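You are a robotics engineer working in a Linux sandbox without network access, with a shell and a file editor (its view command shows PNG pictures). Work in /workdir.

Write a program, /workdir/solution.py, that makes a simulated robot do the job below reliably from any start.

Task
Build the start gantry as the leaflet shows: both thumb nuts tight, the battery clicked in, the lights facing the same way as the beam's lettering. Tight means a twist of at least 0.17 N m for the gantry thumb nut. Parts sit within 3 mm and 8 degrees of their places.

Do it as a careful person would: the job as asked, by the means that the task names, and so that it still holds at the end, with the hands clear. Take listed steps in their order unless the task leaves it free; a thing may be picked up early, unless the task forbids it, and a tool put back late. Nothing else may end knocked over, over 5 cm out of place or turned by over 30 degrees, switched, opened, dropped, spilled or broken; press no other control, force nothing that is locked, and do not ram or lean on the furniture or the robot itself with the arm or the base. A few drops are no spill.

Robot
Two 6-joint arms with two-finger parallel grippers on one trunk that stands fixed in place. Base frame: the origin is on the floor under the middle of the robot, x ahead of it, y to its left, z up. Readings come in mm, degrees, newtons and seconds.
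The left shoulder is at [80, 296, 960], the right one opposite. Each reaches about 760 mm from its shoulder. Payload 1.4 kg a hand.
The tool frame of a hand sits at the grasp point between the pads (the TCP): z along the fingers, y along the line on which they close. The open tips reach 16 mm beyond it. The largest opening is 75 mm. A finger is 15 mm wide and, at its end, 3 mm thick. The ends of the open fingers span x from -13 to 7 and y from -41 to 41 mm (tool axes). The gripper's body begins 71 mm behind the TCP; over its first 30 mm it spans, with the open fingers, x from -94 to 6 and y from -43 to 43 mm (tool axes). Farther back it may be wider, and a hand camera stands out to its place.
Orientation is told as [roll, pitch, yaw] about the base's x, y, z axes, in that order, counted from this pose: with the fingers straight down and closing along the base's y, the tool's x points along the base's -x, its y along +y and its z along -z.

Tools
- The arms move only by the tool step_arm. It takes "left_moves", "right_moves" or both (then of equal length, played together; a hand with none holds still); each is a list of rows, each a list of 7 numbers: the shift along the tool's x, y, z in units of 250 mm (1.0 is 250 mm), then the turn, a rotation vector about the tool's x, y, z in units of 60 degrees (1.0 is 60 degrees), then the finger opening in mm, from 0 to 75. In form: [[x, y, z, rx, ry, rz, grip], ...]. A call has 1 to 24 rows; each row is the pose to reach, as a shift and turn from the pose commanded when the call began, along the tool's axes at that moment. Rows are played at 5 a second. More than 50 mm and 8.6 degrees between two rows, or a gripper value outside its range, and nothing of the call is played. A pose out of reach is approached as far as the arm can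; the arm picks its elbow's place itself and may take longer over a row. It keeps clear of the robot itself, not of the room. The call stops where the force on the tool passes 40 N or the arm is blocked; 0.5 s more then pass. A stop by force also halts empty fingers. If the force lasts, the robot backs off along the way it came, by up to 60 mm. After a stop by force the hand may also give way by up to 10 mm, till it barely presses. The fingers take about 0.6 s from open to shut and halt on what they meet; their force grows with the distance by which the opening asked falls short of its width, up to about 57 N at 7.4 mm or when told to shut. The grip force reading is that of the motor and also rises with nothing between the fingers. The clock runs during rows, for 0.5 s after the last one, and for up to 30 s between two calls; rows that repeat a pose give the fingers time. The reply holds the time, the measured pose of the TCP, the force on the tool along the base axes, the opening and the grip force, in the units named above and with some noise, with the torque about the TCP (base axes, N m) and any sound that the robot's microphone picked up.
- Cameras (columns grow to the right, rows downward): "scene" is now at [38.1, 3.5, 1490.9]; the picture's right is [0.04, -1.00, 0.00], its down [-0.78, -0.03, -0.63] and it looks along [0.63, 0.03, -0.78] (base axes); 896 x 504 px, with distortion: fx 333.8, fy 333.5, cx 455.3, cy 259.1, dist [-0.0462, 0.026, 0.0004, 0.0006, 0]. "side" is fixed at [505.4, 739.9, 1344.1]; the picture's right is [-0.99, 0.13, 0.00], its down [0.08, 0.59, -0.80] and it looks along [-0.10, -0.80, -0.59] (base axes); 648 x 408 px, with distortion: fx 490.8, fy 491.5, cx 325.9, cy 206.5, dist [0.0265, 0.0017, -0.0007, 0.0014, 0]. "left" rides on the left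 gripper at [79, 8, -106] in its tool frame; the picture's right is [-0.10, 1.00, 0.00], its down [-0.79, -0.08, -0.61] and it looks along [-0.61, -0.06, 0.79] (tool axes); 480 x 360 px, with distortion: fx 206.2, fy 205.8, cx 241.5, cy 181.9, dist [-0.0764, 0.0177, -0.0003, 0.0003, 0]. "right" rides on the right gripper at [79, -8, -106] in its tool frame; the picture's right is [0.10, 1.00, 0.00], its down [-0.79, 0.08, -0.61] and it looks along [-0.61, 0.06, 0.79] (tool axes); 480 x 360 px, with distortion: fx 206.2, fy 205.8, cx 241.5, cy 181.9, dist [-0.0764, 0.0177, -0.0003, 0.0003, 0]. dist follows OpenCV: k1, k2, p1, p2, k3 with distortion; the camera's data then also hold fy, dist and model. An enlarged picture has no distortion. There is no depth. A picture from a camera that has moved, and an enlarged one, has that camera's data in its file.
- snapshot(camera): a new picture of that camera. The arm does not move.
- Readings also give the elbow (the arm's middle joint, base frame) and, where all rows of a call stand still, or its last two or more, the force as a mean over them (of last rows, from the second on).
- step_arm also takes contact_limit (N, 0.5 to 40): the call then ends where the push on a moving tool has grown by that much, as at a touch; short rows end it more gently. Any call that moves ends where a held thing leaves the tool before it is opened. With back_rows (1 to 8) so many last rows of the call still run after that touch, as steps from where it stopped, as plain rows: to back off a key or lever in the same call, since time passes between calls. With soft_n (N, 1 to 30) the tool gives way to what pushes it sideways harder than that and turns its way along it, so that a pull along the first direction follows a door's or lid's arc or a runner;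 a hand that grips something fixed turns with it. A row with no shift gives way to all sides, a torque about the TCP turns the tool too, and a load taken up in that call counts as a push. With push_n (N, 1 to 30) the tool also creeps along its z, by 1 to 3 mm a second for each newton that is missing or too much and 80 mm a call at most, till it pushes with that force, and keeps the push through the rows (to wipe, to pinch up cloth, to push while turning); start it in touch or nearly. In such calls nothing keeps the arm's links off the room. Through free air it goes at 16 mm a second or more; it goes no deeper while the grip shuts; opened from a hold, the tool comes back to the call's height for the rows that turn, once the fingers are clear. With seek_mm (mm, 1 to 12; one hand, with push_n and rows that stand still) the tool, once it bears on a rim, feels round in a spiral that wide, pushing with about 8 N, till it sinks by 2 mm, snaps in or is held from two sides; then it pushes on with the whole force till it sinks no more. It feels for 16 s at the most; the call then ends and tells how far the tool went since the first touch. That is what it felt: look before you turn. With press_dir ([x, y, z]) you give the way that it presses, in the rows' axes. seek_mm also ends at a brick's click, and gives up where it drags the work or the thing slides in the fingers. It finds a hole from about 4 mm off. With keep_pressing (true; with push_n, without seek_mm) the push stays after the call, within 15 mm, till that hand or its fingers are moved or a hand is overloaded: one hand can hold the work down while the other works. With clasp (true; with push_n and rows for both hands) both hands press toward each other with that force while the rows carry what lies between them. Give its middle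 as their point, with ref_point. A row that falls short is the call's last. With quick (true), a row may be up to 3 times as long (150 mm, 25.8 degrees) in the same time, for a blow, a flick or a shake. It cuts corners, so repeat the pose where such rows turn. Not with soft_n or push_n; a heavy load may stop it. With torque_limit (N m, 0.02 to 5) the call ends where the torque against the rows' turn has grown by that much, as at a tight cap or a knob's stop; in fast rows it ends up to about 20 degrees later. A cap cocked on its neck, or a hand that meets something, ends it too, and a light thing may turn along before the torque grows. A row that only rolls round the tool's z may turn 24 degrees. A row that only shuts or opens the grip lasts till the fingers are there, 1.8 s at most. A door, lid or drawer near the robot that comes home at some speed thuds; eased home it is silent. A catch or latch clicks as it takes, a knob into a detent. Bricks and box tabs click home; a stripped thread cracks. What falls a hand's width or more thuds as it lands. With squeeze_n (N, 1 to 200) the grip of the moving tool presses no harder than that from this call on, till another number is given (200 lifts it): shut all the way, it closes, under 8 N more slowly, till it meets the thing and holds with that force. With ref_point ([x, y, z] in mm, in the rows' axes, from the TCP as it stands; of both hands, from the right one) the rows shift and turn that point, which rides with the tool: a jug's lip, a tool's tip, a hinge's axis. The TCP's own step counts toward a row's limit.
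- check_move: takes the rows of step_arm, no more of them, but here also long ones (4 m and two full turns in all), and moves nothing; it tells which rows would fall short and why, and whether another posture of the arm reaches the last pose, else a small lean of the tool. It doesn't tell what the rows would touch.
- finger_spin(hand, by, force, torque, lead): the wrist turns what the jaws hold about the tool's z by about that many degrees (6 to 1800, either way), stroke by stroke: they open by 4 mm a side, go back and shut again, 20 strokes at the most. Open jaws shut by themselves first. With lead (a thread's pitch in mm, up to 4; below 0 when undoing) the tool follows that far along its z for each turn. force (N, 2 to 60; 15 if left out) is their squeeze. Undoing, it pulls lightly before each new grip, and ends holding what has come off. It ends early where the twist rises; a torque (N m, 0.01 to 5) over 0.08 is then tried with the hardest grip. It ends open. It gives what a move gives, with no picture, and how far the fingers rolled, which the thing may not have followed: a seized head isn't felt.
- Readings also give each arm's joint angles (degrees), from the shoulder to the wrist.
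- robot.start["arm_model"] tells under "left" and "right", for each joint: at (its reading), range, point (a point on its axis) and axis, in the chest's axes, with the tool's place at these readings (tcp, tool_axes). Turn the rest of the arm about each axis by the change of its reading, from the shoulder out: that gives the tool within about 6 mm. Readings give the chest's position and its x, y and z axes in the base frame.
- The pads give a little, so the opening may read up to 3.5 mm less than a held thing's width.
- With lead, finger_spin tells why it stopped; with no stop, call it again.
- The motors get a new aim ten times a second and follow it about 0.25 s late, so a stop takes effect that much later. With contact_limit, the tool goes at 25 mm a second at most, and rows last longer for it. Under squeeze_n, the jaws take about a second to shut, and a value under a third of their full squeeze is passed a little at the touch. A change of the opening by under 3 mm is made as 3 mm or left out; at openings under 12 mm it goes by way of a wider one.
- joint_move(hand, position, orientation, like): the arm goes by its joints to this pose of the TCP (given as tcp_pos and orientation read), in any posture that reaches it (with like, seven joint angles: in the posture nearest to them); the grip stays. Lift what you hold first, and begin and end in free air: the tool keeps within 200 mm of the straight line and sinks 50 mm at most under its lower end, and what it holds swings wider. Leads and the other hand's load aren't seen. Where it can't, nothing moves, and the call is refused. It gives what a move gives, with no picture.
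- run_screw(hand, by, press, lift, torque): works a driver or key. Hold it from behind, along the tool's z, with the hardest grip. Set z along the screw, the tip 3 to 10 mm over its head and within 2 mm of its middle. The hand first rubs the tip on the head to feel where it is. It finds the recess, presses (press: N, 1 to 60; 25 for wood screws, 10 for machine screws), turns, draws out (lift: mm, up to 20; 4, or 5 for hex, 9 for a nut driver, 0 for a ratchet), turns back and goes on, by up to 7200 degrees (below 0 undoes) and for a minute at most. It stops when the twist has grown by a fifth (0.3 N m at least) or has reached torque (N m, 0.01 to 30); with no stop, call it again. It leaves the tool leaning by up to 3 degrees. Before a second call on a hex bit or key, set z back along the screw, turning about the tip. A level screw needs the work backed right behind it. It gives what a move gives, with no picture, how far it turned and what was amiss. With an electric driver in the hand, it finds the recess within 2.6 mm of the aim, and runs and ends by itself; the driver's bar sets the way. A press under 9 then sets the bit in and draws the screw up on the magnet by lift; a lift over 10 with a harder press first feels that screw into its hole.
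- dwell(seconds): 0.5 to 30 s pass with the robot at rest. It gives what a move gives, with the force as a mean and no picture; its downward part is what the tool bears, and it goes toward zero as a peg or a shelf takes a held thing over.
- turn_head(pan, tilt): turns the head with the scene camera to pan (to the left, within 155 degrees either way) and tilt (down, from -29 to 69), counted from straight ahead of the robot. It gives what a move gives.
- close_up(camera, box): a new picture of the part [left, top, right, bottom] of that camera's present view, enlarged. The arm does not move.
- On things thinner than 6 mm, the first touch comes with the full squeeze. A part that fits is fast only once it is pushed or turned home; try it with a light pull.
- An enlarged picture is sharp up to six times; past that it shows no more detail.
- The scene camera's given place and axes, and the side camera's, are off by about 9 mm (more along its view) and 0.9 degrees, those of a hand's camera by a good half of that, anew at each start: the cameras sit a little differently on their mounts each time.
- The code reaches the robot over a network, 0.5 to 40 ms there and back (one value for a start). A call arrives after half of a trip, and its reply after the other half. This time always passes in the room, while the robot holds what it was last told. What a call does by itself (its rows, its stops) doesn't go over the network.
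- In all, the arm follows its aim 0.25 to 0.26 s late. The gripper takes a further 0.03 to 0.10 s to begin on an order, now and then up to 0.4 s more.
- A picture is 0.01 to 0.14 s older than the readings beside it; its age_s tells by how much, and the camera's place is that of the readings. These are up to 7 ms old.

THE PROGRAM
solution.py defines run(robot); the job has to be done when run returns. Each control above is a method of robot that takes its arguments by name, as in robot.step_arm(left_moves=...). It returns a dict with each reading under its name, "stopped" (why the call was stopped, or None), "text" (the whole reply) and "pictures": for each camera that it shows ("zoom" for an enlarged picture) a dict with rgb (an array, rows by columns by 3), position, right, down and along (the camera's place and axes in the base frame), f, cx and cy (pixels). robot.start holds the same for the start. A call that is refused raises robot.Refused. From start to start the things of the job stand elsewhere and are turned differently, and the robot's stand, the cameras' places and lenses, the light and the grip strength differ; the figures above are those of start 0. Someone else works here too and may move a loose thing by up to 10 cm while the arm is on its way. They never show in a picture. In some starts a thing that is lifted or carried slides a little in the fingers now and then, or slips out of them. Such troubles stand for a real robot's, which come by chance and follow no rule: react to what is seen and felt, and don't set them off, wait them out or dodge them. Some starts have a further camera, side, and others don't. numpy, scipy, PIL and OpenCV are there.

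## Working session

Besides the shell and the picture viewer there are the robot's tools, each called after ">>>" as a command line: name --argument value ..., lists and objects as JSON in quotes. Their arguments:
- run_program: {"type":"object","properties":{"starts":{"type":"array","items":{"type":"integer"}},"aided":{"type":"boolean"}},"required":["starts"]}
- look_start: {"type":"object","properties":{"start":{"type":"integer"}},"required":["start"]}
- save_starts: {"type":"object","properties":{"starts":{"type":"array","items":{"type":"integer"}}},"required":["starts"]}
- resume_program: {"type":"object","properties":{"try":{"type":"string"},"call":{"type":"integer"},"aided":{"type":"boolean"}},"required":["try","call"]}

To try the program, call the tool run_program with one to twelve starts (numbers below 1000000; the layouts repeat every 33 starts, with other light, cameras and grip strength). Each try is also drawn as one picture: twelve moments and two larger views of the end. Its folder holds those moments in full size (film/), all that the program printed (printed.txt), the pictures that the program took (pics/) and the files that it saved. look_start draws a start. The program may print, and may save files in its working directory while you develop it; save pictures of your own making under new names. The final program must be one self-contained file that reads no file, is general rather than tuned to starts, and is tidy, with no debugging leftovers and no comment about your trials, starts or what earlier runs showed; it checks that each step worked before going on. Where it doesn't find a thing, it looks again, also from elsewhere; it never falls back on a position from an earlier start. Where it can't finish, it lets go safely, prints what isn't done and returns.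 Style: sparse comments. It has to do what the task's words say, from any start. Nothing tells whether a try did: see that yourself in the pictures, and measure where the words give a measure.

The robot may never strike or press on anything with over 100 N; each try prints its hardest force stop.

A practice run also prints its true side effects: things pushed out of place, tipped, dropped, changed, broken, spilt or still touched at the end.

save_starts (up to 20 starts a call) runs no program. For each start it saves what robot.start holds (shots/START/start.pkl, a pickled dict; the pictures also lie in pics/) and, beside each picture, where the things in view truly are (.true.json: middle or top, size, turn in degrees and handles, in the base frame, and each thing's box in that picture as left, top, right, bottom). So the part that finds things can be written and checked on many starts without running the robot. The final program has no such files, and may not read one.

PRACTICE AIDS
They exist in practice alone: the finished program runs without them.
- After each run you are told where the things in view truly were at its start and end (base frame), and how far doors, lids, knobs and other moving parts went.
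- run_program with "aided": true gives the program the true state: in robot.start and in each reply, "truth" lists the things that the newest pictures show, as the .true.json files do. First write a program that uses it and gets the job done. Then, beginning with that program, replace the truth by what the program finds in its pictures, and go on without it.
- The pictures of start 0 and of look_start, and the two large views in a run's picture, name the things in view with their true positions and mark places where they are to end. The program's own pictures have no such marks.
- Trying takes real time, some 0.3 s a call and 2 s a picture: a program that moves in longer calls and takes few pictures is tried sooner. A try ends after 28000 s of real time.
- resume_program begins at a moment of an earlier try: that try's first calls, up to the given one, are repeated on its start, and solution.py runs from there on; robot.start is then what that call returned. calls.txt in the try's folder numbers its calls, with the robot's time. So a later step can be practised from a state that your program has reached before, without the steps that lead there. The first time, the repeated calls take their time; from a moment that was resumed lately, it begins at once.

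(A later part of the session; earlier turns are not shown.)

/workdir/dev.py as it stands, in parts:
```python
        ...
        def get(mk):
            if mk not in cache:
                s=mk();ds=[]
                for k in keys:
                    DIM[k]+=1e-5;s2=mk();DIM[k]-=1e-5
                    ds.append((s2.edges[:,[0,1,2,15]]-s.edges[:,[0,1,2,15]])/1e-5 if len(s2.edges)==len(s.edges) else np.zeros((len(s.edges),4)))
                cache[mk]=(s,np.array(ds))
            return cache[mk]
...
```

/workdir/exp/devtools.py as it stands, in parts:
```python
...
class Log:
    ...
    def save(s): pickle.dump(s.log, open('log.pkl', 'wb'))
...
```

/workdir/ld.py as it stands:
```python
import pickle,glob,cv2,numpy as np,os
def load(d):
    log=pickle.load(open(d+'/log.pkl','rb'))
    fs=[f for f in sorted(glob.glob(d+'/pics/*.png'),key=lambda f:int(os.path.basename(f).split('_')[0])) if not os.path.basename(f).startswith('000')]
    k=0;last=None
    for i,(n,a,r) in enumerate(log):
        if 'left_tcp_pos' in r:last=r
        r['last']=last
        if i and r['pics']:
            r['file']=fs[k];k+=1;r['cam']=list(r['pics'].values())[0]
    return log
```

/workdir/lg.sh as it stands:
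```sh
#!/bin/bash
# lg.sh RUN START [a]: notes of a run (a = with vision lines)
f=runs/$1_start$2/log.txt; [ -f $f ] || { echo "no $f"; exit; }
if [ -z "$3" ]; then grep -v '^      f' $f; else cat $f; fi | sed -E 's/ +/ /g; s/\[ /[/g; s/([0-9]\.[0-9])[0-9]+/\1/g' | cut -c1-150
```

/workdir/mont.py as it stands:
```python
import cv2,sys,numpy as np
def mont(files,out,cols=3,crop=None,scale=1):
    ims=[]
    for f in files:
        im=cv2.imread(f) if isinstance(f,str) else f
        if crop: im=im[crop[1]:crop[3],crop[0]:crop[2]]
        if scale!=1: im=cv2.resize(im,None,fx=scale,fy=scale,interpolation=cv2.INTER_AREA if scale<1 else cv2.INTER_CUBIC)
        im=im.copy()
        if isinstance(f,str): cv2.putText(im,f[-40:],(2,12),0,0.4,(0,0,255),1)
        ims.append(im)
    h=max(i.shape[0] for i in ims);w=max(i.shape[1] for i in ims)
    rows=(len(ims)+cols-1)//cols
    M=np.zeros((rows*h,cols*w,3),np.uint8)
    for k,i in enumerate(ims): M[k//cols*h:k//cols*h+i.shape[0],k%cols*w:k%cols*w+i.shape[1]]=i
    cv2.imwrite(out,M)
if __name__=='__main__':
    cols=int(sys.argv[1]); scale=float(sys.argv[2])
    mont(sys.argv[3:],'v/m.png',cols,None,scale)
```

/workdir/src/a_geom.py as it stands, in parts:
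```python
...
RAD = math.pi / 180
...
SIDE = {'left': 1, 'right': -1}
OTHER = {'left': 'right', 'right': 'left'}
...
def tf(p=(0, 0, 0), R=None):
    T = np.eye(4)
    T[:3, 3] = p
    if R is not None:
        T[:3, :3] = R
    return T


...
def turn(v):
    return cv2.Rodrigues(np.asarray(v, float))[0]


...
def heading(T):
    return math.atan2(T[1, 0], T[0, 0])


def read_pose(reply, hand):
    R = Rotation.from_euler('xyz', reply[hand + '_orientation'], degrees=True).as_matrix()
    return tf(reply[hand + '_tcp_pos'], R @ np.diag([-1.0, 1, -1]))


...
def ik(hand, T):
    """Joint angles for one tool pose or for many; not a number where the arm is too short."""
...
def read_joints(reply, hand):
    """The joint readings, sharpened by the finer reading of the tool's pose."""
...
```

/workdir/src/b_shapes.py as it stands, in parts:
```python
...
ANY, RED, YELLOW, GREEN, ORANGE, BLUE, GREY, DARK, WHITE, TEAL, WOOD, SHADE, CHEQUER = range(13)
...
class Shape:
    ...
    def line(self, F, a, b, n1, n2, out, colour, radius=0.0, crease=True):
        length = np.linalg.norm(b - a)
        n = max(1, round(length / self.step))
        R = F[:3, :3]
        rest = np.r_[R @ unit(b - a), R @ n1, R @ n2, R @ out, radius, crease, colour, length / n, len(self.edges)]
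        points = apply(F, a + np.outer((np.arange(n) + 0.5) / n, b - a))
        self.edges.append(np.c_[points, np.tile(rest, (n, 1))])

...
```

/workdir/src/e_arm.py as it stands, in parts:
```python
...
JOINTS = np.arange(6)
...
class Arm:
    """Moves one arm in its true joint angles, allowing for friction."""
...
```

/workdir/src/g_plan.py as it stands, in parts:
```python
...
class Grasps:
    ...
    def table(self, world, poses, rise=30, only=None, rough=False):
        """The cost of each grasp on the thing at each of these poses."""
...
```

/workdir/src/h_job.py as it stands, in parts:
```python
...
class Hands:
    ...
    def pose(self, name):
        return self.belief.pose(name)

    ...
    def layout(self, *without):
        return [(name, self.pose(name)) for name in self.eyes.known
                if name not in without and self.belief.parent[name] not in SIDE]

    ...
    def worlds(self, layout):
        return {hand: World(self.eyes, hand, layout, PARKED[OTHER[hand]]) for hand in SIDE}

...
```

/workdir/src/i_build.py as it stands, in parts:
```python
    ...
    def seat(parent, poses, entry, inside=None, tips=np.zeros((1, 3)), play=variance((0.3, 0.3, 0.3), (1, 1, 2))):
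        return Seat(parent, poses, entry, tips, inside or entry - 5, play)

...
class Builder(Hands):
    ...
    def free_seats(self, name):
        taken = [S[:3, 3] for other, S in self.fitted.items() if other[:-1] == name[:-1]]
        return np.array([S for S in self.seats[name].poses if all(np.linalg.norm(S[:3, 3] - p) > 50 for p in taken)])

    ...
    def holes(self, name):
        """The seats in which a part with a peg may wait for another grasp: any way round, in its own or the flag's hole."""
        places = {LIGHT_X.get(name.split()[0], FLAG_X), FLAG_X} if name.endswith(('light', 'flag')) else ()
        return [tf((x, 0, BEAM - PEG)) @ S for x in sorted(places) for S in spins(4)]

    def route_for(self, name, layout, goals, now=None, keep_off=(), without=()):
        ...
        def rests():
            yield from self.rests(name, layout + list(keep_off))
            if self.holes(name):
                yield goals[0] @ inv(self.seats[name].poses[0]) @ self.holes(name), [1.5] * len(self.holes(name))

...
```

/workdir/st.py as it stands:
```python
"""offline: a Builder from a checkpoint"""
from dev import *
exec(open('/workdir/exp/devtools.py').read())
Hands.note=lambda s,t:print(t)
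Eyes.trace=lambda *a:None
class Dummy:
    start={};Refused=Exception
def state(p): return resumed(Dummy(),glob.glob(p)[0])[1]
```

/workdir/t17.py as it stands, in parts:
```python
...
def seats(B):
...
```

```bash
cd /workdir && cat > t34.py <<'E'
from dev import *
import sys
d,a,b,h=sys.argv[1],int(sys.argv[2]),int(sys.argv[3]),sys.argv[4]
l=pickle.load(open(f'runs/{d}/log.pkl','rb'))
aim={x:read_pose(l[0][2],x) for x in SIDE};last=l[0][2]
for i,(n,k,r) in enumerate(l[1:],1):
    if n=='joint_move' and 'refused' not in r: aim[k['hand']]=read_pose({k['hand']+'_tcp_pos':k['position'],k['hand']+'_orientation':k['orientation']},k['hand'])
    if n=='step_arm' and 'refused' not in r:
      for x in SIDE:
        if x+'_moves' in k:
            R=np.array(k[x+'_moves']);P=[aim[x]@tf(y[:3]*250,turn(y[3:6]*60*RAD)) for y in R]
            if x==h and a<=i<=b:
                q0=read_joints(last,h);q1=read_joints(r,h);Q=ik(h,np.array(P))-q0
                big=Q[abs(Q).argmax(0),JOINTS]
                f=lambda v:' '.join(f'{u:5.1f}' for u in v)
                print(i,len(R),'peak',f(big/RAD),'| end',f(Q[-1]/RAD),'| got',f((q1-q0)/RAD),'| z',r[h+'_tcp_pos'][2],'F',f(r[h+'_contact_force']))
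            aim[x]=read_pose(r,x) if r['stopped'] else P[-1]
    if 'left_tcp_pos' in r: last=r
    if i==b: print(read_joints(last,h)/RAD,read_joints(last,OTHER[h])/RAD,last[h+'_tcp_pos'],last[OTHER[h]+'_tcp_pos'])
E
python3 t34.py 024_start6 2088 2133 right; ./lg.sh 024 6 a | awk '/ 2208 \[2088\] felt/,/ 2241 /' | grep '^ f' | head -4
```

```text
2088 2 peak   0.0   0.0  -0.0   0.0   0.0   0.0 | end   0.0   0.0  -0.0   0.0   0.0   0.0 | got   0.1  -0.1  -0.1  -0.1  -0.0   0.1 | z 923.3 F  -0.5   0.2  -1.6
2089 4 peak   0.8  -2.3   0.3  -0.5  -0.7  -0.1 | end   0.4  -0.7   0.0  -0.2  -0.1   0.0 | got   0.2  -1.6  -0.1  -0.3  -0.4   0.0 | z 937.0 F  -0.2  -0.4  -1.1
2094 2 peak   0.0   5.1  -0.0   0.0   2.9   4.0 | end   0.0   1.1  -0.0   0.0   0.3   0.8 | got  -0.1   0.9   0.0  -0.1   0.2   1.2 | z 929.6 F  -0.5  -1.5  -1.3
2095 2 peak   0.0   3.6  -0.0   0.0   2.7  -1.8 | end   0.0   0.3  -0.0   0.0   0.2  -0.3 | got  -0.1   0.0  -0.0  -0.0   0.3  -0.3 | z 929.8 F   0.8   0.3  -1.4
2096 2 peak   0.0   3.6  -0.0   2.4   0.0  -2.2 | end   0.0   0.3  -0.0   0.1   0.0  -0.4 | got  -0.0  -0.0   0.0   0.0  -0.0  -0.6 | z 930.1 F   2.0   0.8  -1.0
2097 2 peak   0.0   3.6  -0.0   2.4   0.0   1.8 | end   0.0   0.3  -0.0   0.1   0.0   0.2 | got  -0.0   0.0  -0.0   0.1  -0.0   0.1 | z 930.0 F   1.7   1.4  -0.7
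2098 2 peak   0.0   3.7  -0.0   0.0   0.0   2.2 | end   0.0   0.3  -0.0   0.0   0.0   0.3 | got  -0.0   0.0  -0.0  -0.0   0.0   0.2 | z 930.0 F   0.6   1.4  -1.5
2099 2 peak   0.0   3.7  -0.0   0.0   0.0   2.1 | end   0.0   0.3  -0.0   0.0   0.0   0.2 | got   0.0  -0.0   0.0  -0.1  -0.0   0.2 | z 930.1 F   1.1   0.9  -2.0
2104 2 peak   0.0   3.6  -0.0   2.5   0.0  -2.7 | end   0.0   0.3  -0.0   0.1   0.0  -0.7 | got   0.1   0.0  -0.1   0.2  -0.1  -0.9 | z 930.1 F   1.3   1.2  -0.4
2105 2 peak   0.0   3.6  -0.0   2.2   0.0   2.6 | end   0.0   0.3  -0.0   0.1   0.0   0.4 | got  -0.1  -0.0   0.0  -0.0   0.1   0.5 | z 930.3 F   0.3   1.2  -1.8
2106 2 peak   0.0   3.7  -0.0   0.0   0.0   1.5 | end   0.0   0.3  -0.0   0.0   0.0   0.1 | got   0.0   0.0  -0.0  -0.1  -0.0   0.0 | z 930.4 F  -0.1  -0.1  -0.8
2107 2 peak   0.0   3.7  -0.0   2.6   0.0   0.0 | end   0.0   0.3  -0.0   0.2   0.0   0.0 | got  -0.0  -0.0   0.0   0.1   0.0  -0.0 | z 930.4 F   0.6   0.9  -1.2
2108 2 peak   0.0   3.7  -0.0   0.0   0.0   1.8 | end   0.0   0.3  -0.0   0.0   0.0   0.1 | got   0.0   0.0  -0.0  -0.0  -0.0   0.1 | z 930.5 F   0.5   0.6  -1.5
2109 2 peak   0.0   3.7  -0.0   2.3   0.0   0.0 | end   0.0   0.3  -0.0   0.1   0.0   0.0 | got  -0.0   0.0  -0.0   0.2   0.0  -0.0 | z 930.2 F   0.7  -0.4  -2.0
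2114 2 peak   0.0   3.7  -0.0   0.0   0.0  -0.8 | end   0.0   0.3  -0.0   0.0   0.0  -0.1 | got   0.0  -0.0  -0.0  -0.1  -0.0  -0.0 | z 930.5 F   1.6   1.6  -0.3
2115 2 peak   0.0   3.7  -0.0   2.1   0.0   0.0 | end   0.0   0.3  -0.0   0.1   0.0   0.0 | got   0.0  -0.0   0.0   0.0  -0.0   0.0 | z 930.6 F   0.4   1.2  -1.2
2116 2 peak   0.0   3.7  -0.0   0.0   0.0   0.0 | end   0.0   0.4  -0.0   0.0   0.0   0.0 | got  -0.0   0.0  -0.0  -0.0  -0.0  -0.0 | z 930.6 F   0.8   1.8  -1.3
2117 2 peak   0.0   3.7  -0.0   2.2   0.0  -1.0 | end   0.0   0.4  -0.0   0.1   0.0  -0.1 | got  -0.1  -0.0   0.0   0.1   0.0  -0.0 | z 930.5 F   1.0  -0.4  -0.6
2118 2 peak   0.0   3.7  -0.0   0.0   0.0   0.0 | end   0.0   0.4  -0.0   0.0   0.0   0.0 | got   0.0  -0.0  -0.0  -0.1  -0.1   0.0 | z 930.8 F   2.0   1.8  -0.4
2119 2 peak   0.0   3.8  -0.0   2.2   2.3   0.0 | end   0.0   0.4  -0.0   0.1   0.1   0.0 | got  -0.1   0.0  -0.0  -0.0   0.1   0.0 | z 930.8 F   0.9   0.8  -0.8
2124 2 peak   0.0   3.8  -0.0   2.5   0.0  -1.1 | end   0.0   0.4  -0.0   0.1   0.0  -0.1 | got  -0.0  -0.0   0.0  -0.1  -0.0  -0.1 | z 931.0 F   2.2   2.3   0.1
2125 2 peak   0.0   3.8  -0.0   2.5   2.2   0.0 | end   0.0   0.4  -0.0   0.2   0.1   0.0 | got  -0.0  -0.0   0.0   0.1   0.2  -0.0 | z 930.9 F  -0.4   1.4  -2.0
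2126 2 peak   0.0   3.8  -0.0   2.3   0.0  -1.9 | end   0.0   0.4  -0.0   0.1   0.0  -0.4 | got   0.0   0.0  -0.0   0.0  -0.0  -0.4 | z 930.9 F   0.2  -0.2  -0.9
2127 2 peak   0.0   3.8  -0.0   2.4   0.0   0.0 | end   0.0   0.4  -0.0   0.1   0.0   0.0 | got   0.0   0.1  -0.1   0.2  -0.0   0.0 | z 930.1 F   0.0  -0.1  -1.7
2128 2 peak   0.0   3.7  -0.0   0.0   0.0   1.6 | end   0.0   0.3  -0.0   0.0   0.0   0.1 | got   0.0  -0.0   0.0  -0.1  -0.0   0.1 | z 930.3 F   0.3   0.1  -2.2
2129 2 peak   0.0   3.7  -0.0   0.0   0.0   1.6 | end   0.0   0.3  -0.0   0.0   0.0   0.1 | got  -0.0   0.0  -0.0  -0.0  -0.0   0.1 | z 930.4 F   0.6   1.4  -1.0
2130 4 peak   0.0   2.7  -0.0   0.0   0.0   0.0 | end   0.0   2.7  -0.0   0.0   0.0   0.0 | got  -0.0   0.1   0.0  -0.2   0.0  -0.1 | z 929.7 F  -1.7  -2.1   0.3
2131 21 peak   0.0   3.4   0.9   3.0  -2.1  -2.1 | end   0.0   3.4   0.9   1.4  -0.8  -0.1 | got   0.0   1.1   0.0   0.5  -0.3   0.1 | z 920.0 F  -4.6  -2.8  -0.6
[ 48.94  30.66  -9.06  43.14  17.14 -37.51] [-41.99 -36.79  62.68  12.17  -1.18  26.14] [354.8, 74.0, 920.0] [274.1, 128.8, 938.9]
 f836 2092 t2211 right beam b0.6 c0.6 L106 [-0.4 0.3 -0.2 -0. 0. 0.1]
 f837 2092 t2211 right yellow light b0.7 c0.6 L122 [0. 1.3 -1.1 0. -0. -0.1]
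 f838 2094 t2211 left beam b0.7 c0.9 L655 [-0. 0.1 -0.1 -0. -0.1 -0.1]
 f839 2094 t2211 left yellow light b0.7 c0.7 L93 [0.1 0.7 0. -0. -0.1 -0. ]
```

```bash
cd /workdir && cat > t35.py <<'E'
from dev import *
import sys
from PIL import Image, ImageDraw
runs=sys.argv[1:]
W,H=700,150
im=Image.new('RGB',(2*W,H*len(runs)),'white');D_=ImageDraw.Draw(im)
for row,d in enumerate(runs):
  l=pickle.load(open(f'runs/{d}/log.pkl','rb'))
  aim={x:read_pose(l[0][2],x) for x in SIDE};last=l[0][2];T=max(r.get('t',0) for _,_,r in l)
  for c,x in enumerate(SIDE):
    D_.text((c*W+2,row*H+2),f'{d} {x} T{T:.0f}',fill='black')
    for v in (-2,-1,0,1,2): D_.line([(c*W,row*H+H/2-v*22),(c*W+W-10,row*H+H/2-v*22)],fill=(200,200,200) if v else (0,0,0))
  for i,(n,k,r) in enumerate(l[1:],1):
    if n=='joint_move' and 'refused' not in r:
        aim[k['hand']]=read_pose({k['hand']+'_tcp_pos':k['position'],k['hand']+'_orientation':k['orientation']},k['hand'])
        u=list(SIDE).index(k['hand'])*W+r['t']/T*(W-10);D_.line([(u,row*H+12),(u,row*H+H)],fill='green')
    if n=='step_arm' and 'refused' not in r:
      for c,x in enumerate(SIDE):
        if x+'_moves' in k:
            R=np.array(k[x+'_moves']);P=[aim[x]@tf(y[:3]*250,turn(y[3:6]*60*RAD)) for y in R]
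            q0=read_joints(last,x);q1=read_joints(r,x);Q=ik(x,np.array(P))
            if len(R)>=6 and not r['stopped'] and abs(R[-2]-R[-4]).max()<1e-6 and abs(Q[-2,1]-Q[-1,1])>.3*RAD and abs(q1[1]-q0[1])>2*RAD:
                lag=(Q[-2,1]-q1[1])/RAD;u=c*W+r['t']/T*(W-10);v=row*H+H/2-np.clip(lag,-3.2,3.2)*22
                D_.ellipse([u-1.5,v-1.5,u+1.5,v+1.5],fill='red' if Q[-2,1]>Q[-1,1] else 'blue')
            aim[x]=read_pose(r,x) if r['stopped'] else P[-1]
    if 'left_tcp_pos' in r: last=r
im.save('v/m.png')
E
python3 t35.py 024_start1 024_start2 024_start3 024_start6 024_start12
```

```text
(no output)
```

View /workdir/v/m.png

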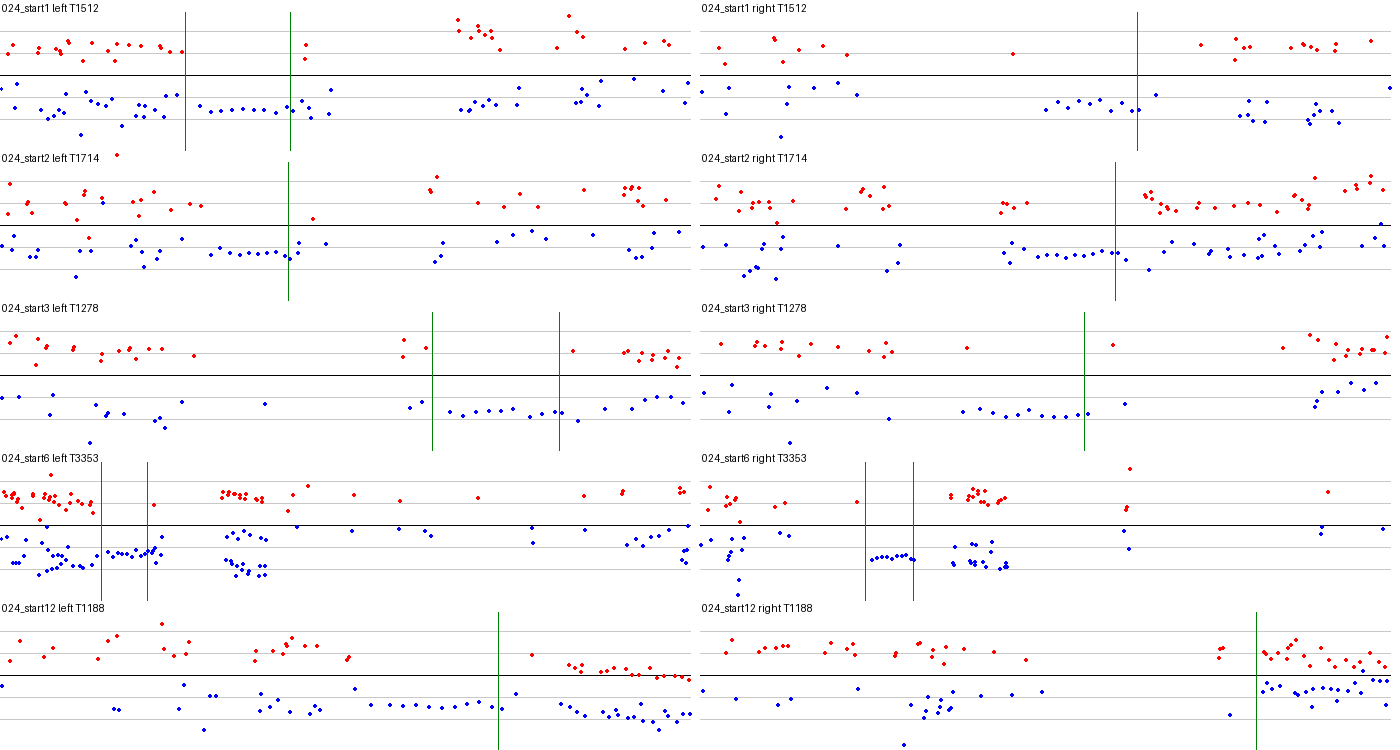

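```bash
cd /workdir
cat t31.py; cat t28.py | head -30; python3 - <<'E'
import pickle
l=pickle.load(open('/workdir/runs/024_start6/log.pkl','rb'))
for i,(n,k,r) in enumerate(l):
    if n=='joint_move':
        h=k['hand'];p=l[i-1][2];print(r['t']-p['t'],p[h+'_tcp_pos'],r[h+'_tcp_pos'],[x for x in r['text'].splitlines() if not x.startswith(('left','right','chest','head','t:'))])
E
./lg.sh 024 12 | grep -v -E 'stroke off| nut \[|sunk|seen \[|felt|pressed|lowered|aligned|witness|width|wiggled|torque grew|carry sag' | cut -c1-110 | head -50
```

```text
"""t31.py START NAME: run up to NAME, list feasible picks and goal grasps"""
from t25 import *
s,name=sys.argv[1:3];s,*m=map(int,s.split(':'));j=fresh(s,*m)
j.persist(j.make_room)
for n in j.seats:
    if n==name: break
    j.persist(j.step,n)
g=j.grasps[name];T=j.pose(name);W=j.worlds(j.layout(name));seat=j.seats[name]
def show(c):
    d=collections.defaultdict(lambda:99)
    for k in np.nonzero(np.isfinite(c))[0]:
        G=g.poses[k];ax='xyz'[abs(G[:3,1]).argmax()]+'+-'[int(G[:3,1].sum()<0)];flat=[i for i in range(3) if i!=abs(G[:3,1]).argmax()]
        key=ax+str(round(math.degrees(math.atan2(G[flat[0],2],-G[flat[1],2]))));d[key]=min(d[key],c[k]+g.costs[k])
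    return ' '.join(f'{k}:{v:.0f}' for k,v in d.items())
print('at',T[:3,3],heading(T)/RAD,T[2,:3],'beam',j.pose('beam')[:3,3],heading(j.pose('beam'))/RAD)
print([(n,P[:2,3].round()) for n,P in j.layout(name) if np.linalg.norm((P-T)[:2,3])<200])
for h,w in W.items():
    print(h,'pick',show(g.table(w,T@j.things[name].twins).min(0)))
    print(h,'goal',show(g.table(w,j.pose(seat.parent)@j.free_seats(name),seat.entry+20).min(0)))
    for S in j.holes(name)[:4]: print(h,'  hole',round(heading(S)/RAD),show(g.table(w,[j.pose('beam')@S]).min(0)))
"""t28.py START NAME [without..]: what limits the picks"""
from t25 import *
s,name=sys.argv[1:3];s,*m=map(int,s.split(':'));j=fresh(s,*m);g=j.grasps[name];T=j.pose(name);lay=j.layout(name,*sys.argv[3:]);rows=[]
print(T[:3,3],heading(T)/RAD)
for h in SIDE:
  W=World(j.eyes,h,lay,PARKED[OTHER[h]])
  for S in j.things[name].twins:
    tools=T@S@g.poses
    for k in np.nonzero(tools[:,2,2]<.3)[0]:
        q=ik(h,np.array([tools[k],backed_off(tools[k],40),raised(tools[k],30)]));r=room(q).min()
        if r>-6:
            w=g.widths[k]+OPENING;c=W.clearance(q,w).min()
            rows.append((min(r-2.5,c-.8),h,k,q,w,r,c,tools[k]))
rows.sort(key=lambda r:-r[0])
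for _,h,k,q,w,r,c,tool in rows[:7]:
    by=min([(World(j.eyes,h,[],PARKED[OTHER[h]]).clearance(q,w).min()-.01,'table')]+[(World(j.eyes,h,[o],PARKED[OTHER[h]]).clearance(q,w).min(),o[0]) for o in lay])
    print(h,k,'w',g.widths[k],'tilt',round(math.acos(-tool[2,2])/RAD),'z',round(tool[2,3]-740),f'room {r:.1f} clear {c:.1f}',by[1],(q[0]/RAD).round())
0.6999999999999886 [354.3, 189.8, 910.9] [354.3, 189.6, 910.9] []
0.6999999999999318 [352.7, 187.9, 905.7] [352.7, 188.0, 905.7] []
0.7000000000000455 [352.0, -52.0, 912.6] [352.2, -52.3, 912.6] []
0.7000000000000455 [352.5, -53.4, 906.7] [352.3, -53.4, 906.8] []
 61 [51] TROUBLE the cameras do not agree on the base
 109 [96] calibration starts afresh
 112 [99] calibration starts afresh
 120 [103] calibration starts afresh
 131 [110] calibration starts afresh
 151 [121] calibration starts afresh
 151 [121] TROUBLE the right camera did not make out the base
 185 [158] calibration starts afresh
 222 [177] calibration starts afresh
 233 [184] calibration starts afresh
 240 [188] calibration starts afresh
 271 [203] site [400. 0.] 90 cost 7.1 from [502.7 4.7]
 271 [203] == staging beam blocking True later None left 6.6 to [460. 280. 740.]
 304 [226] put down at height -3.8 off [-3.9 -0.5 -1.2 0.1 1.1 0.0]
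 308 [230] leaving battery None
 308 [230] leaving yellow light None
 321 [234] ['battery'] seem gone in left camera
 364 [274] base off site [2.0 1.2 -0.0 -0.0 0.1 0.2]
 364 [274] leaving battery None
 364 [274] == shove yellow light right 4.5 tilt 10 by [-46. 0.5 -0.2] 0
 393 [291] == shove yellow light right 4.4 tilt 10 by [-45.9 -2.3 0.0] 0
 416 [307] == shove yellow light right 4.0 tilt 10 by [-8.4 45.2 0.0] 0
 435 [323] == tower 1: left cost 1.4 tilt 30 stop None
 479 [390] seated True [0.0 0.0 -0.3 0.0 -0.1 -0.4 ]
 479 [391] == tower 2: left cost 1.4 tilt 45 stop None
 486 [397] TROUBLE the tower 2 does not lie as expected
 489 [400] == tower 2: left cost 1.6 tilt 45 stop None
 534 [463] seated True [1.1 -0.8 -0.0 0.0 -0.0 0.9]
 534 [464] == beam: left cost 2.9 tilt 15 stop None
 586 [533] seated True [-0.1 -0.6 -0.1 0.0 -0.0 0.1]
 586 [534] == nut 1: left cost 2.7 tilt 15 stop None
 597 [539] ['battery'] seem gone in left camera
 638 [598] seated True [-0.0 -0.0 0.6 -0.9 0.1 -0.4]
 638 [598] == screw nut 1 left stroke 234.0
 881 [708] twists [0. 0.2 0.2 0.2 0.3 0.2 0.3 0.2 0.3 0.3 0.3 0.3 0.4 0.4] turned 17.0
 885 [713] seated True [0.2 0.0 0.9 -0.4 -1.6 -0.3]
 885 [714] == nut 2: right cost 2.7 tilt 30 stop None
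 958 [798] SAYS stopped in row 4 (right hand): the held thing left the tool; the commanded pose is now the []
 958 [799] TROUBLE stopped in row 4 (right hand): the held thing left the tool; the commanded pose is now the 
 1002 [840] ['battery'] seem gone in left camera
 1002 [841] TROUBLE the nut 2 was not found
 1012 [858] == shove nut 2 right 4.1 tilt 30 by [42.5 -73.6 0. ] 4
 1017 [862] TROUBLE the nut 2 does not lie as expected
 1060 [910] TROUBLE the nut 2 was not found
 1103 [953] TROUBLE the nut 2 was not found
 1145 [995] TROUBLE the nut 2 was not found
 1188 [1034] TROUBLE the nut 2 was not found
```

```bash
cd /workdir && ./lg.sh 024 12 a | awk 'NR<=75' | grep -v ' id$' | cut -c1-90 | head -56; ./lg.sh 024 12 | awk '$1>895 && $1<965' | cut -c1-120;  python3 t34.py 024_start12 794 799 right; python3 - <<'E'
import pickle
l=pickle.load(open('/workdir/runs/024_start12/log.pkl','rb'))
print([(i,r['right_width'],r['right_finger_force']) for i,(n,k,r) in enumerate(l) if 770<i<802 and n=='step_arm'])
E
```

```text
 f001 6 t6 scene table b0.6 c0.5 L1928 [0. 0. 0. 0. 0. 0.]
 f021 28 t18 left left b0.8 c0.6 L198 [-3.3 -2.9 8.4 -0.5 -0.1 0.4]
 f022 29 t18 left base b0.7 c0.5 L2422 [-13.9 11.7 -35.1 2.9 7. -1.2]
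 f023 33 t31 left left b0.7 c0.6 L209 [-0.1 0.1 0.2 -0.1 -0. 0. ]
 f024 34 t31 left base b0.8 c0.7 L2284 [5.4 2.4 6.5 -0.2 -0.4 0.7]
 f025 36 t35 left left b0.7 c0.7 L211 [-0.1 -0.1 0.2 -0. 0. 0.1]
 f026 37 t35 left base b0.8 c0.7 L2286 [-0.2 -2.7 4.1 -0. 1. -0.2]
 f027 41 t45 right right b0.8 c0.4 L195 [-4.7 3.4 1. -0.2 0.4 0.1]
 f028 42 t45 right base b0.8 c0.5 L2452 [-26.4 11.5 0.9 1.9 0.9 -1.1]
 f029 45 t52 right right b0.7 c0.4 L198 [-0. -0. 0. 0.2 -0.1 0. ]
 f030 46 t52 right base b0.8 c0.7 L2237 [1.3 8.9 3.5 0.4 -0.4 -0.6]
 f031 48 t56 right right b0.8 c0.6 L199 [-0. -0. 0.1 0. 0.1 0.1]
 f032 49 t56 right base b0.8 c0.6 L1751 [-1.4 -0.5 -1. -0.1 -0.1 0.1]
 f033 51 t61 scene base b0.8 c0.8 L2613 [-0.7 -0.4 -0.4 -0. -0.2 0. ]
 61 [51] TROUBLE the cameras do not agree on the base
 f034 56 t64 scene table b0.5 c0.5 L1928 [0. 0. 0. 0. 0. 0.]
 f054 78 t75 left left b0.8 c0.7 L198 [-3.6 -2.9 8.4 -0.6 -0.1 0.3]
 f055 79 t75 left base b0.8 c0.5 L2427 [-14.2 13.4 -35.8 3. 6.9 -1.1]
 f056 83 t88 left left b0.7 c0.6 L209 [0. 0.1 -0. -0.1 -0. 0.1]
 f057 84 t88 left base b0.8 c0.7 L2292 [5.7 0.5 6.5 -0.3 -0.4 0.5]
 f058 86 t92 left left b0.7 c0.7 L211 [-0.1 -0.2 0.2 -0. 0. 0.1]
 f059 87 t92 left base b0.8 c0.7 L2296 [1.4 -3. 5.6 0. 0.9 -0.3]
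 f060 91 t102 right right b0.7 c0.5 L195 [-4.7 3.3 1. -0.2 0.3 0.1]
 f061 92 t102 right base b0.8 c0.6 L2448 [-25.7 9.6 1.2 2. 1.1 -1.3]
 f062 95 t109 right right b0.7 c0.4 L196 [0.1 -0. -0.1 0.3 -0.1 0. ]
 f063 96 t109 right base b0.8 c0.7 L2251 [0.1 10.4 5. 0.5 -0.6 -0.6]
 109 [96] calibration starts afresh
 f064 98 t112 right right b0.8 c0.7 L195 [-0.6 -4.4 3.9 -0.1 -0.3 0.2]
 f065 99 t112 right base b0.8 c0.6 L1697 [-28.5 10.5 -2.6 3.7 0.1 -0.8]
 112 [99] calibration starts afresh
 f066 102 t120 right right b0.8 c0.4 L195 [-3. 5. -0.1 -0.1 0.4 -0.1]
 f067 103 t120 right base b0.8 c0.7 L2167 [-25.1 14.7 -3.1 1.8 -2.3 -1.9]
 120 [103] calibration starts afresh
 f068 106 t126 right right b0.8 c0.6 L195 [0.9 -5.7 0.1 -0. -0.5 -0.1]
 f069 107 t126 right base b0.8 c0.5 L2028 [-27.9 12.7 -0.8 2. 1.2 -1.6]
 f070 109 t131 right right b0.8 c0.5 L199 [0. -0. -0. -0. -0. 0.]
 f071 110 t131 right base b0.8 c0.8 L2389 [-2.6 -0.7 -2.8 0.9 -0.6 0.7]
 906 [729] width 21.9 of 25.2 force 57.7
 912 [734] witness merit 0.9 of 17 from [-112.8 201.2 58.5]
 939 [774] aligned 3 [-0.2 -0.3 12.1 -1.4 -0.9 -0.5] way [0.1 0.0] sd [0.3 0.4 0.3 0.2 0.3 0.6 ]
 941 [775] sunk [-0.4 0.0 1.2 -0.2 -0.3 -0.5]
 941 [779] seen [0.2 0.4 1.5 -0.7 -0.6 -0.5]
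 941 [779] felt [0.3 0.2 1.3 -0.7 -0.6 -0.5]
 942 [784] pressed [0.4 0.1 1.4 -1.0 -0.8 -0.6]
 948 [790] pressed [0.4 0.1 1.4 -1.2 -1.0 -1.2 ]
 955 [796] pressed [0.3 0.1 1.5 -1.3 -1.2 -1.8]
 958 [798] SAYS stopped in row 4 (right hand): the held thing left the tool; the commanded pose is now the []
 958 [799] TROUBLE stopped in row 4 (right hand): the held thing left the tool; the commanded pose is now the measured o
796 2 peak   0.0   0.0  -0.0  -0.0  -0.0   0.0 | end   0.0   0.0  -0.0  -0.0  -0.0   0.0 | got  -0.0  -0.1  -0.0  -0.1   0.1  -0.0 | z 911.1 F  -3.1  -1.7   0.2
797 5 peak   0.3   2.0  -5.5   6.4   1.7  -3.2 | end   0.1   0.8  -4.7   5.8   0.4  -2.0 | got   0.1   1.6  -5.1   5.8   0.7  -2.2 | z 921.2 F  -0.5  -0.7  -0.4
[29.74 15.95 11.18 36.31  3.49 -0.41] [-44.01   7.34  26.28  13.07  -9.81   9.82] [407.6, -90.2, 921.2] [350.1, -9.3, 932.4]
[(771, 21.5, 57.5), (772, 21.5, 57.8), (773, 21.5, 58.3), (774, 21.3, 58.3), (779, 21.3, 58.1), (784, 21.1, 58.0), (785, 21.1, 57.4), (790, 20.9, 58.0), (791, 20.9, 57.7), (796, 20.9, 57.5), (797, 0.0, 44.6), (799, 0.0, 44.6), (800, 0.0, 44.6), (801, 14.1, 0.1)]
```

```bash
cd /workdir && ls runs/024_start6/ck* && cat > t36.py <<'E'
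"""t36.py CKGLOB NAME: picks and goal grasps at a checkpoint"""
from st import *
j=state(sys.argv[1]);name=sys.argv[2]
g=j.grasps[name];T=j.pose(name);W=j.worlds(j.layout(name));seat=j.seats[name]
def show(c):
    d=collections.defaultdict(lambda:99)
    for k in np.nonzero(np.isfinite(c))[0]:
        G=g.poses[k];ax='xyz'[abs(G[:3,1]).argmax()]+'+-'[int(G[:3,1].sum()<0)];flat=[i for i in range(3) if i!=abs(G[:3,1]).argmax()]
        key=ax+str(round(math.degrees(math.atan2(G[flat[0],2],-G[flat[1],2]))));d[key]=min(d[key],c[k]+g.costs[k])
    return ' '.join(f'{k}:{v:.0f}' for k,v in d.items())
print('at',T[:3,3],'axes',T[:3,:3].T.round(1).tolist(),'beam',j.pose('beam')[:3,3],heading(j.pose('beam'))/RAD)
print([(n,P[:2,3].round()) for n,P in j.layout(name) if np.linalg.norm((P-T)[:2,3])<200])
goals=j.pose(seat.parent)@j.free_seats(name)
for h,w in W.items():
    print(h,'pick',show(g.table(w,T@j.things[name].twins).min(0)))
    print(h,'goal',show(g.table(w,goals,seat.entry+20).min(0)))
    for S in j.holes(name)[:4]: print(h,'  hole',round(heading(S)/RAD),show(g.table(w,[j.pose('beam')@S]).min(0)))
t=time.time();print(j.route_for(name,j.layout(name),goals),time.time()-t)
if len(sys.argv)>3:
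  for poses,extra in j.rests(name,j.layout(name)):
    print('rest',poses[0][2,:3].round(),len(poses))
    for h,w in W.items(): print('   ',h,show(np.min([g.table(w,poses@S).min(0) for S in j.things[name].twins],axis=0)))
E
python3 t36.py 'runs/024_start6/ck*stepbattery*' battery r;  python3 t36.py 'runs/024_start6/ck*stepflag*' flag
```

```text
runs/024_start6/ck0000_get_ready.pkl
runs/024_start6/ck0042_make_room.pkl
runs/024_start6/ck0210_steptower1.pkl
runs/024_start6/ck0284_steptower2.pkl
runs/024_start6/ck0356_stepbeam.pkl
runs/024_start6/ck0416_stepnut1.pkl
runs/024_start6/ck0607_stepnut2.pkl
runs/024_start6/ck0817_stepbattery.pkl
runs/024_start6/ck1109_stepredlight.pkl
runs/024_start6/ck1156_stepgreenlight.pkl
runs/024_start6/ck1921_stepyellowlight.pkl
runs/024_start6/ck3081_stepflag.pkl
at [453.68  65.38 748.47] axes [[0.3, -1.0, 0.0], [0.0, -0.0, -1.0], [1.0, 0.3, 0.0]] beam [342.71  69.95 867.02] 89.36483597690861
[('leaflet', array([585.,  82.])), ('base', array([341.,  70.])), ('beam', array([343.,  70.])), ('red light', array([420., -66.])), ('tower 1', array([343., 195.])), ('tower 2', array([340., -55.])), ('nut 1', array([344., 195.])), ('nut 2', array([342., -55.]))]
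left pick x-90:1 z+165:1 z+180:1
left goal x+-45:1 x+-30:1 x+-15:1 x-45:1 x-30:1 x-15:1 y+45:1 y+30:1 y+15:1 y--45:1 y--30:1 y--15:1
right pick z+-165:2 z+-150:2 z--150:4
right goal x+-45:1 x+-30:1 x+-15:1 x-45:1 x-30:1 x-15:1 y+75:1 y+60:1 y+45:1 y+30:1 y+15:1 y--75:1 y--60:1 y--45:1 y--30:1 y--15:1
None 0.2495725154876709
rest [ 0. -1.  0.] 144
    left x+60:4 x+75:1 x+90:1 x+105:1 x+120:2 x-120:4 x-105:1 x-90:1 x-75:1 x-60:2 z+150:4 z+165:1 z+180:1 z+-165:1 z+-150:2 z--150:4 z--165:1 z--180:1 z-165:1 z-150:2
    right x+60:4 x+75:1 x+90:1 x+105:1 x+120:2 x-120:4 x-105:1 x-90:1 x-75:1 x-60:2 z+150:4 z+165:1 z+180:1 z+-165:1 z+-150:2 z--150:4 z--165:1 z--180:1 z-165:1 z-150:2
rest [1. 0. 0.] 144
    left y+-45:1 y+-60:1 y+-75:1 y+-90:1 y+-105:1 y+-120:1 y--135:1 y--120:1 y--105:1 y--90:1 y--75:1 y--60:1 z+-135:1 z+-120:1 z+-105:1 z+-90:1 z+-75:1 z+-60:1 z--45:1 z--60:1 z--75:1 z--90:1 z--105:1 z--120:1
    right y+-45:1 y+-60:1 y+-75:1 y+-90:1 y+-105:1 y+-120:1 y--135:1 y--120:1 y--105:1 y--90:1 y--75:1 y--60:1 z+-135:1 z+-120:1 z+-105:1 z+-90:1 z+-75:1 z+-60:1 z--45:1 z--60:1 z--75:1 z--90:1 z--105:1 z--120:1
rest [-1.  0.  0.] 144
    left y+135:1 y+120:1 y+105:1 y+90:1 y+75:1 y+60:1 y-45:1 y-60:1 y-75:1 y-90:1 y-105:1 y-120:1 z+45:1 z+60:1 z+75:1 z+90:1 z+105:1 z+120:1 z-135:1 z-120:1 z-105:1 z-90:1 z-75:1 z-60:1
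    right y+135:1 y+120:1 y+105:1 y+90:1 y+75:1 y+60:1 y-45:1 y-60:1 y-75:1 y-90:1 y-105:1 y-120:1 z+45:1 z+60:1 z+75:1 z+90:1 z+105:1 z+120:1 z-135:1 z-120:1 z-105:1 z-90:1 z-75:1 z-60:1
rest [0. 0. 1.] 144
    left x+0:1 x+15:1 x+30:1 x+45:1 x+-45:1 x+-30:1 x+-15:1 x-0:1 x--15:1 x--30:1 x--45:1 x-45:1 x-30:1 x-15:1 y+0:1 y+-15:1 y+-30:1 y+-45:1 y+45:1 y+30:1 y+15:1 y-0:1 y-15:1 y-30:1 y-45:1 y--45:1 y--30:1 y--15:1
    right x+0:1 x+15:1 x+30:1 x+45:1 x+-45:1 x+-30:1 x+-15:1 x-0:1 x--15:1 x--30:1 x--45:1 x-45:1 x-30:1 x-15:1 y+0:1 y+-15:1 y+-30:1 y+-45:1 y+45:1 y+30:1 y+15:1 y-0:1 y-15:1 y-30:1 y-45:1 y--45:1 y--30:1 y--15:1
at [ 317.37 -284.11  748.68] axes [[0.9, 0.5, 0.0], [-0.0, 0.0, -1.0], [-0.5, 0.9, 0.0]] beam [341.96  70.52 867.57] 89.33136440758935
[('rack', array([ 402., -225.]))]
left pick x+60:2
left goal y+0:3 y+-15:1 y+-45:1 y+-60:2 y+-75:2 y-0:1 y-15:2 y--75:4 y--60:1 y--45:1 y--30:1 y--15:1
left   hole 0 y+0:3 y+-15:1 y+-45:1 y+-60:2 y+-75:2 y-0:1 y-15:2 y--75:4 y--60:1 y--45:1 y--30:1 y--15:1
left   hole 90 x+15:1 x+30:1 x+45:1 x+60:2 x+75:2 x--15:3 x-75:4 x-60:2 y-0:1 y--45:1 y--30:1 y--15:1
left   hole 180 y+0:1 y+75:4 y+60:1 y+45:1 y+30:1 y+15:1 y-0:3 y-15:1 y-30:1 y-45:1 y-60:2 y-75:2
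left   hole -90 x+15:3 x+-75:4 x+-60:2 x--15:1 x--30:1 x--45:1 x--60:2 x--75:2 y+0:1 y+45:1 y+30:1 y+15:1
right pick x+60:2 x+75:1 x+90:1 x+105:1 x+120:1 x-90:1 x-75:1 x-60:1
right goal y+30:1
right   hole 0 y+30:1
right   hole 90 y--30:3
right   hole 180 y--30:1
right   hole -90 y+30:2
Move(hand='left', grasp=np.int64(22), twin=array([[ 1., -0.,  0.,  0.],
       [ 0.,  1.,  0.,  0.],
       [ 0.,  0.,  1.,  0.],
       [ 0.,  0.,  0.,  1.]]), stop=array([[ -1.  ,  -0.01,   0.02, 342.86],
       [  0.01,  -1.  ,   0.  , 142.54],
       [  0.02,   0.  ,   1.  , 871.21],
       [  0.  ,   0.  ,   0.  ,   1.  ]]), cost=np.float64(8.540808327151302)) 0.38755083084106445
```

```bash
cd /workdir && ./lg.sh 024 11 a | awk '/== staging/,0' | grep -v 'c-' | cut -c1-110 | head -40; cat t25.py
```

```text
 58 [45] == staging beam blocking True later None right 8.3 to [360. -340. 740.]
 f028 47 t65 right beam b0.8 c0.9 L693 [0.9 -3.4 1.2 -0.6 0.5 -0.3] id
 f029 47 t65 right beam b0.8 c0.9 L694 [1. -3.2 0.9 -0.5 0.1 -0.3]
 f030 50 t69 right beam b0.8 c0.9 L599 [-2.5 1.6 0.5 0. 0.2 0.5]
 f031 54 t73 right beam b0.8 c0.9 L447 [-0.8 0.5 -0. -0. 0. 0.3]
 75 [56] width 25.6 of 26 force 54.9
 f032 58 t77 right beam b0.7 c0.9 L467 [0.3 0.3 -0.4 -0.1 -0.3 0.1]
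 80 [59] SAYS stopped in row 7 (right hand): the held thing left the tool; the commanded pose is now the []
 80 [60] TROUBLE stopped in row 7 (right hand): the held thing left the tool; the commanded pose is now the me
 88 [65] ['green light'] seem gone in scene camera
 f033 66 t88 scene green light b0.6 c0.7 L143 [70.9 -10.2 11.1 -118.7 27.4 -119.5] id
 f034 67 t88 scene green light b0.3 c0.5 L143 [66.6 -9.5 11.5 -119.2 26.7 -122. ] id
 f035 68 t88 scene beam b0.7 c0.6 L1192 [0. 0. 0. 0. 0. 0.] id
 88 [68] == staging beam blocking True later None right 6.9 to [360. -340. 740.]
 f036 70 t98 right beam b0.8 c0.8 L707 [0.9 -1.8 -0.5 -0.1 1.1 -0.3] id
 f037 70 t98 right beam b0.8 c0.8 L706 [1.2 -1.8 -0.4 0. 0.1 -0.3]
 f038 73 t101 right beam b0.8 c0.8 L542 [-1.9 0.4 -1.1 -0.1 0.2 0.1]
 f039 77 t104 right beam b0.8 c0.9 L479 [-0.6 0.3 -0.1 0. 0.1 0. ]
 110 [82] width 25.6 of 26 force 55.1
 f040 84 t111 right beam b0.8 c0.9 L405 [0.2 0.2 -0.1 -0.2 -0.2 -0.1]
 111 [84] TROUBLE no place was found to put the beam down
 114 [86] TROUBLE no place was found to put the beam down
 116 [88] TROUBLE no place was found to put the beam down
 118 [90] TROUBLE no place was found to put the beam down
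 120 [92] TROUBLE no place was found to put the beam down
 123 [94] TROUBLE no place was found to put the beam down
"""offline kinematic run of the whole job: t25.py START[:mod].. ; mod = seed for random tumbling/moving of parts"""
from dev import *
import traceback,io,contextlib
OUT=[]
Hands.note=lambda s,t:OUT.append(t) if t.startswith(('==','TROUBLE','leaving','site','FAKE')) else None
Eyes.trace=lambda *a:None
def fake_play(orders,**o):
    for arm,(c,_) in orders.items():
        arm.belief.read[arm.hand]=np.array(c[-1]);arm.width=max(arm.grip,getattr(arm,'hw',0));arm.aim=fk(arm.hand,np.array(c[-1]));arm.robot.t+=.2*len(c)+.5
import dev;dev.play=fake_play
class V:
    def __init__(s,c): s.camera=c
Eyes.picture=lambda s,c,*a:V(c);Eyes.measure=lambda *a,**k:True
Hands.review=lambda *a:None;Hands.recognise=lambda *a:True
Arm.settle=lambda s,T,*a,**k:(s.line(T),True)[1]
Arm.sink=lambda *a:0;Arm.wiggle=lambda *a:0
def _press(s,*a): s.heard='snap'*(getattr(s,'top',0))
Arm.press=_press
def shut(s,hand,name,width,squeeze=0):
    a=s.arms[hand];a.hw=width;a.fingers(0);a.reply={hand+'_contact_force':0};a.top=name in s.fitted
Hands.shut=shut
_f=Arm.fingers
def fingers(s,w,**k):
    if w>0: s.hw=0
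    _f(s,w)
Arm.fingers=fingers
def enter(s,hand,name,S,c): s.arms[hand].line(s.tool(name,S,0));return True
Builder.enter=enter;Builder.run_home=lambda *a:True
def screw(s,name):
    hand=max(SIDE,key=lambda h:len(s.stroke(h,name)[0]));tools,path=s.stroke(hand,name);s.note(f'== screw {hand} {7.8*len(path):.0f}')
    if len(path)<6: raise Trouble('no stroke')
    s.park(OTHER[hand]);s.approach(hand,name,inv(s.pose(name))@tools[2],NUT_WIDTH+OPENING);s.let_go(hand)
    s.fitted[name]=tf(np.r_[s.fitted[name][:2,3],NUT_SEAT]);s.confirm(name,[hand+' camera'])
Builder.screw=screw
_sh,_shs=Hands.shove,Hands.shoves
def shove(s,name,k=()):
    opts=_shs(s,name);srch=s.search
    def search(w):
        t=[t for t in OUT if t.startswith('== shove')][-1];e=[o[3] for o in opts if f'by {o[1]}' in t][0]
        s.belief.put(name,None,e,np.eye(6)*1e-6);s.eyes.known.append(name);srch(w)
    s.search=search
    try: return _sh(s,name,k)
    finally: del s.search
Hands.shove=shove
_sb=Builder.set_base_down
def sb(s,holds): _sb(s,holds)
Arm.strain=lambda *a,**k:np.zeros(6)
_cmd=Arm.commands
Arm.commands=lambda s,p,f=0:_cmd(s,p)
START=pickle.load(open('shots/0/start.pkl','rb'))
class R: start=START;Refused=KeyError;t=0
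def layout(s):
    f=f'v/layout{s}.pkl'
    if not os.path.exists(f):
        c=pickle.load(open(sorted(glob.glob(f'runs/*_start{s}/ck*make_room*'))[-1],'rb'));b=Belief();b.__dict__.update(c['belief'])
        pickle.dump(({n:b.pose(n) for n in c['eyes']['known']},b.pose('table')),open(f,'wb'))
    return pickle.load(open(f,'rb'))
BASE=Builder(R())
def fresh(s,mod=None):
    j=copy.copy(BASE);j.robot=R();j.belief=Belief();j.arms={h:Arm(j.robot,j.belief,h) for h in SIDE};j.eyes=Eyes(j.robot,j.belief,j.arms,j.things)
    j.seats,j.fitted,j.done,j.site=all_seats(),{},[],None
    for h in SIDE: j.belief.errors[h]*=0;j.belief.read[h]=PARKED[h].copy()
    j.belief.put(SCENE,'robot',tf((40,0,1490)),np.eye(6)*1e-6)
    th,table=layout(s);j.belief.put('table',None,table,np.eye(6)*1e-6)
    for n,T in th.items(): j.belief.put(n,None,T,np.eye(6)*1e-6);j.eyes.known.append(n)
    if mod is not None:
        rng=np.random.default_rng(mod*100+s)
        for n in j.seats:
            if n not in th or rng.random()<.35:
                t=j.things[n]
                for _ in range(200):
                    Rr=t.rests[rng.integers(len(t.rests))][0] if n.endswith(('light','flag')) else t.rests[0][0]
                    p=(j.pose(n)[:2,3] if n in th else np.array([450,0]))+rng.uniform(-70,70,2)
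                    T=resting(t.shape,rz(rng.uniform(0,7) if n!='beam' else heading(j.pose(n))+rng.normal()*.2)@Rr,p)
                    if j.elbow_room(n,T[None],j.layout(n))[0]>12: break
                j.belief.put(n,None,T,np.eye(6)*1e-6);n in j.eyes.known or j.eyes.known.append(n)
    return j
def short(t):
    import re
    t=re.sub(r'(\d)\.\d+',r'\1',t.replace('== ','').replace(' light','').replace('stop None','').replace('cost ','').replace('left','L').replace('right','R').replace('tilt ','t').replace('blocking ','b').replace('False','0').replace('True','1'));return re.sub(r'\.? +',' ',t).strip()
if __name__=='__main__':
  verbose='-v' in sys.argv
  for a in [a for a in sys.argv[1:] if a!='-v']:
    s,*m=map(int,a.split(':'));j=fresh(s,*m);OUT.clear();t0=time.time();res='ok'
    _p=Builder.persist
    try:
        j.persist(j.make_room)
        for n in j.seats: j.persist(j.step,n)
        for h in SIDE: j.park(h)
    except Trouble as e: res='FAIL '+str(e)
    except Exception: res='CRASH '+traceback.format_exc()[-700:]
    tr=list(dict.fromkeys(t for t in OUT if t.startswith(('TROUBLE','leaving'))))
    print(a,res,f'picks {sum(t.startswith("==") and "screw" not in t and "click" not in t for t in OUT)} cpu {time.time()-t0:.0f}',[short(t) for t in (dict.fromkeys(OUT) if verbose else tr)],flush=True)
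```

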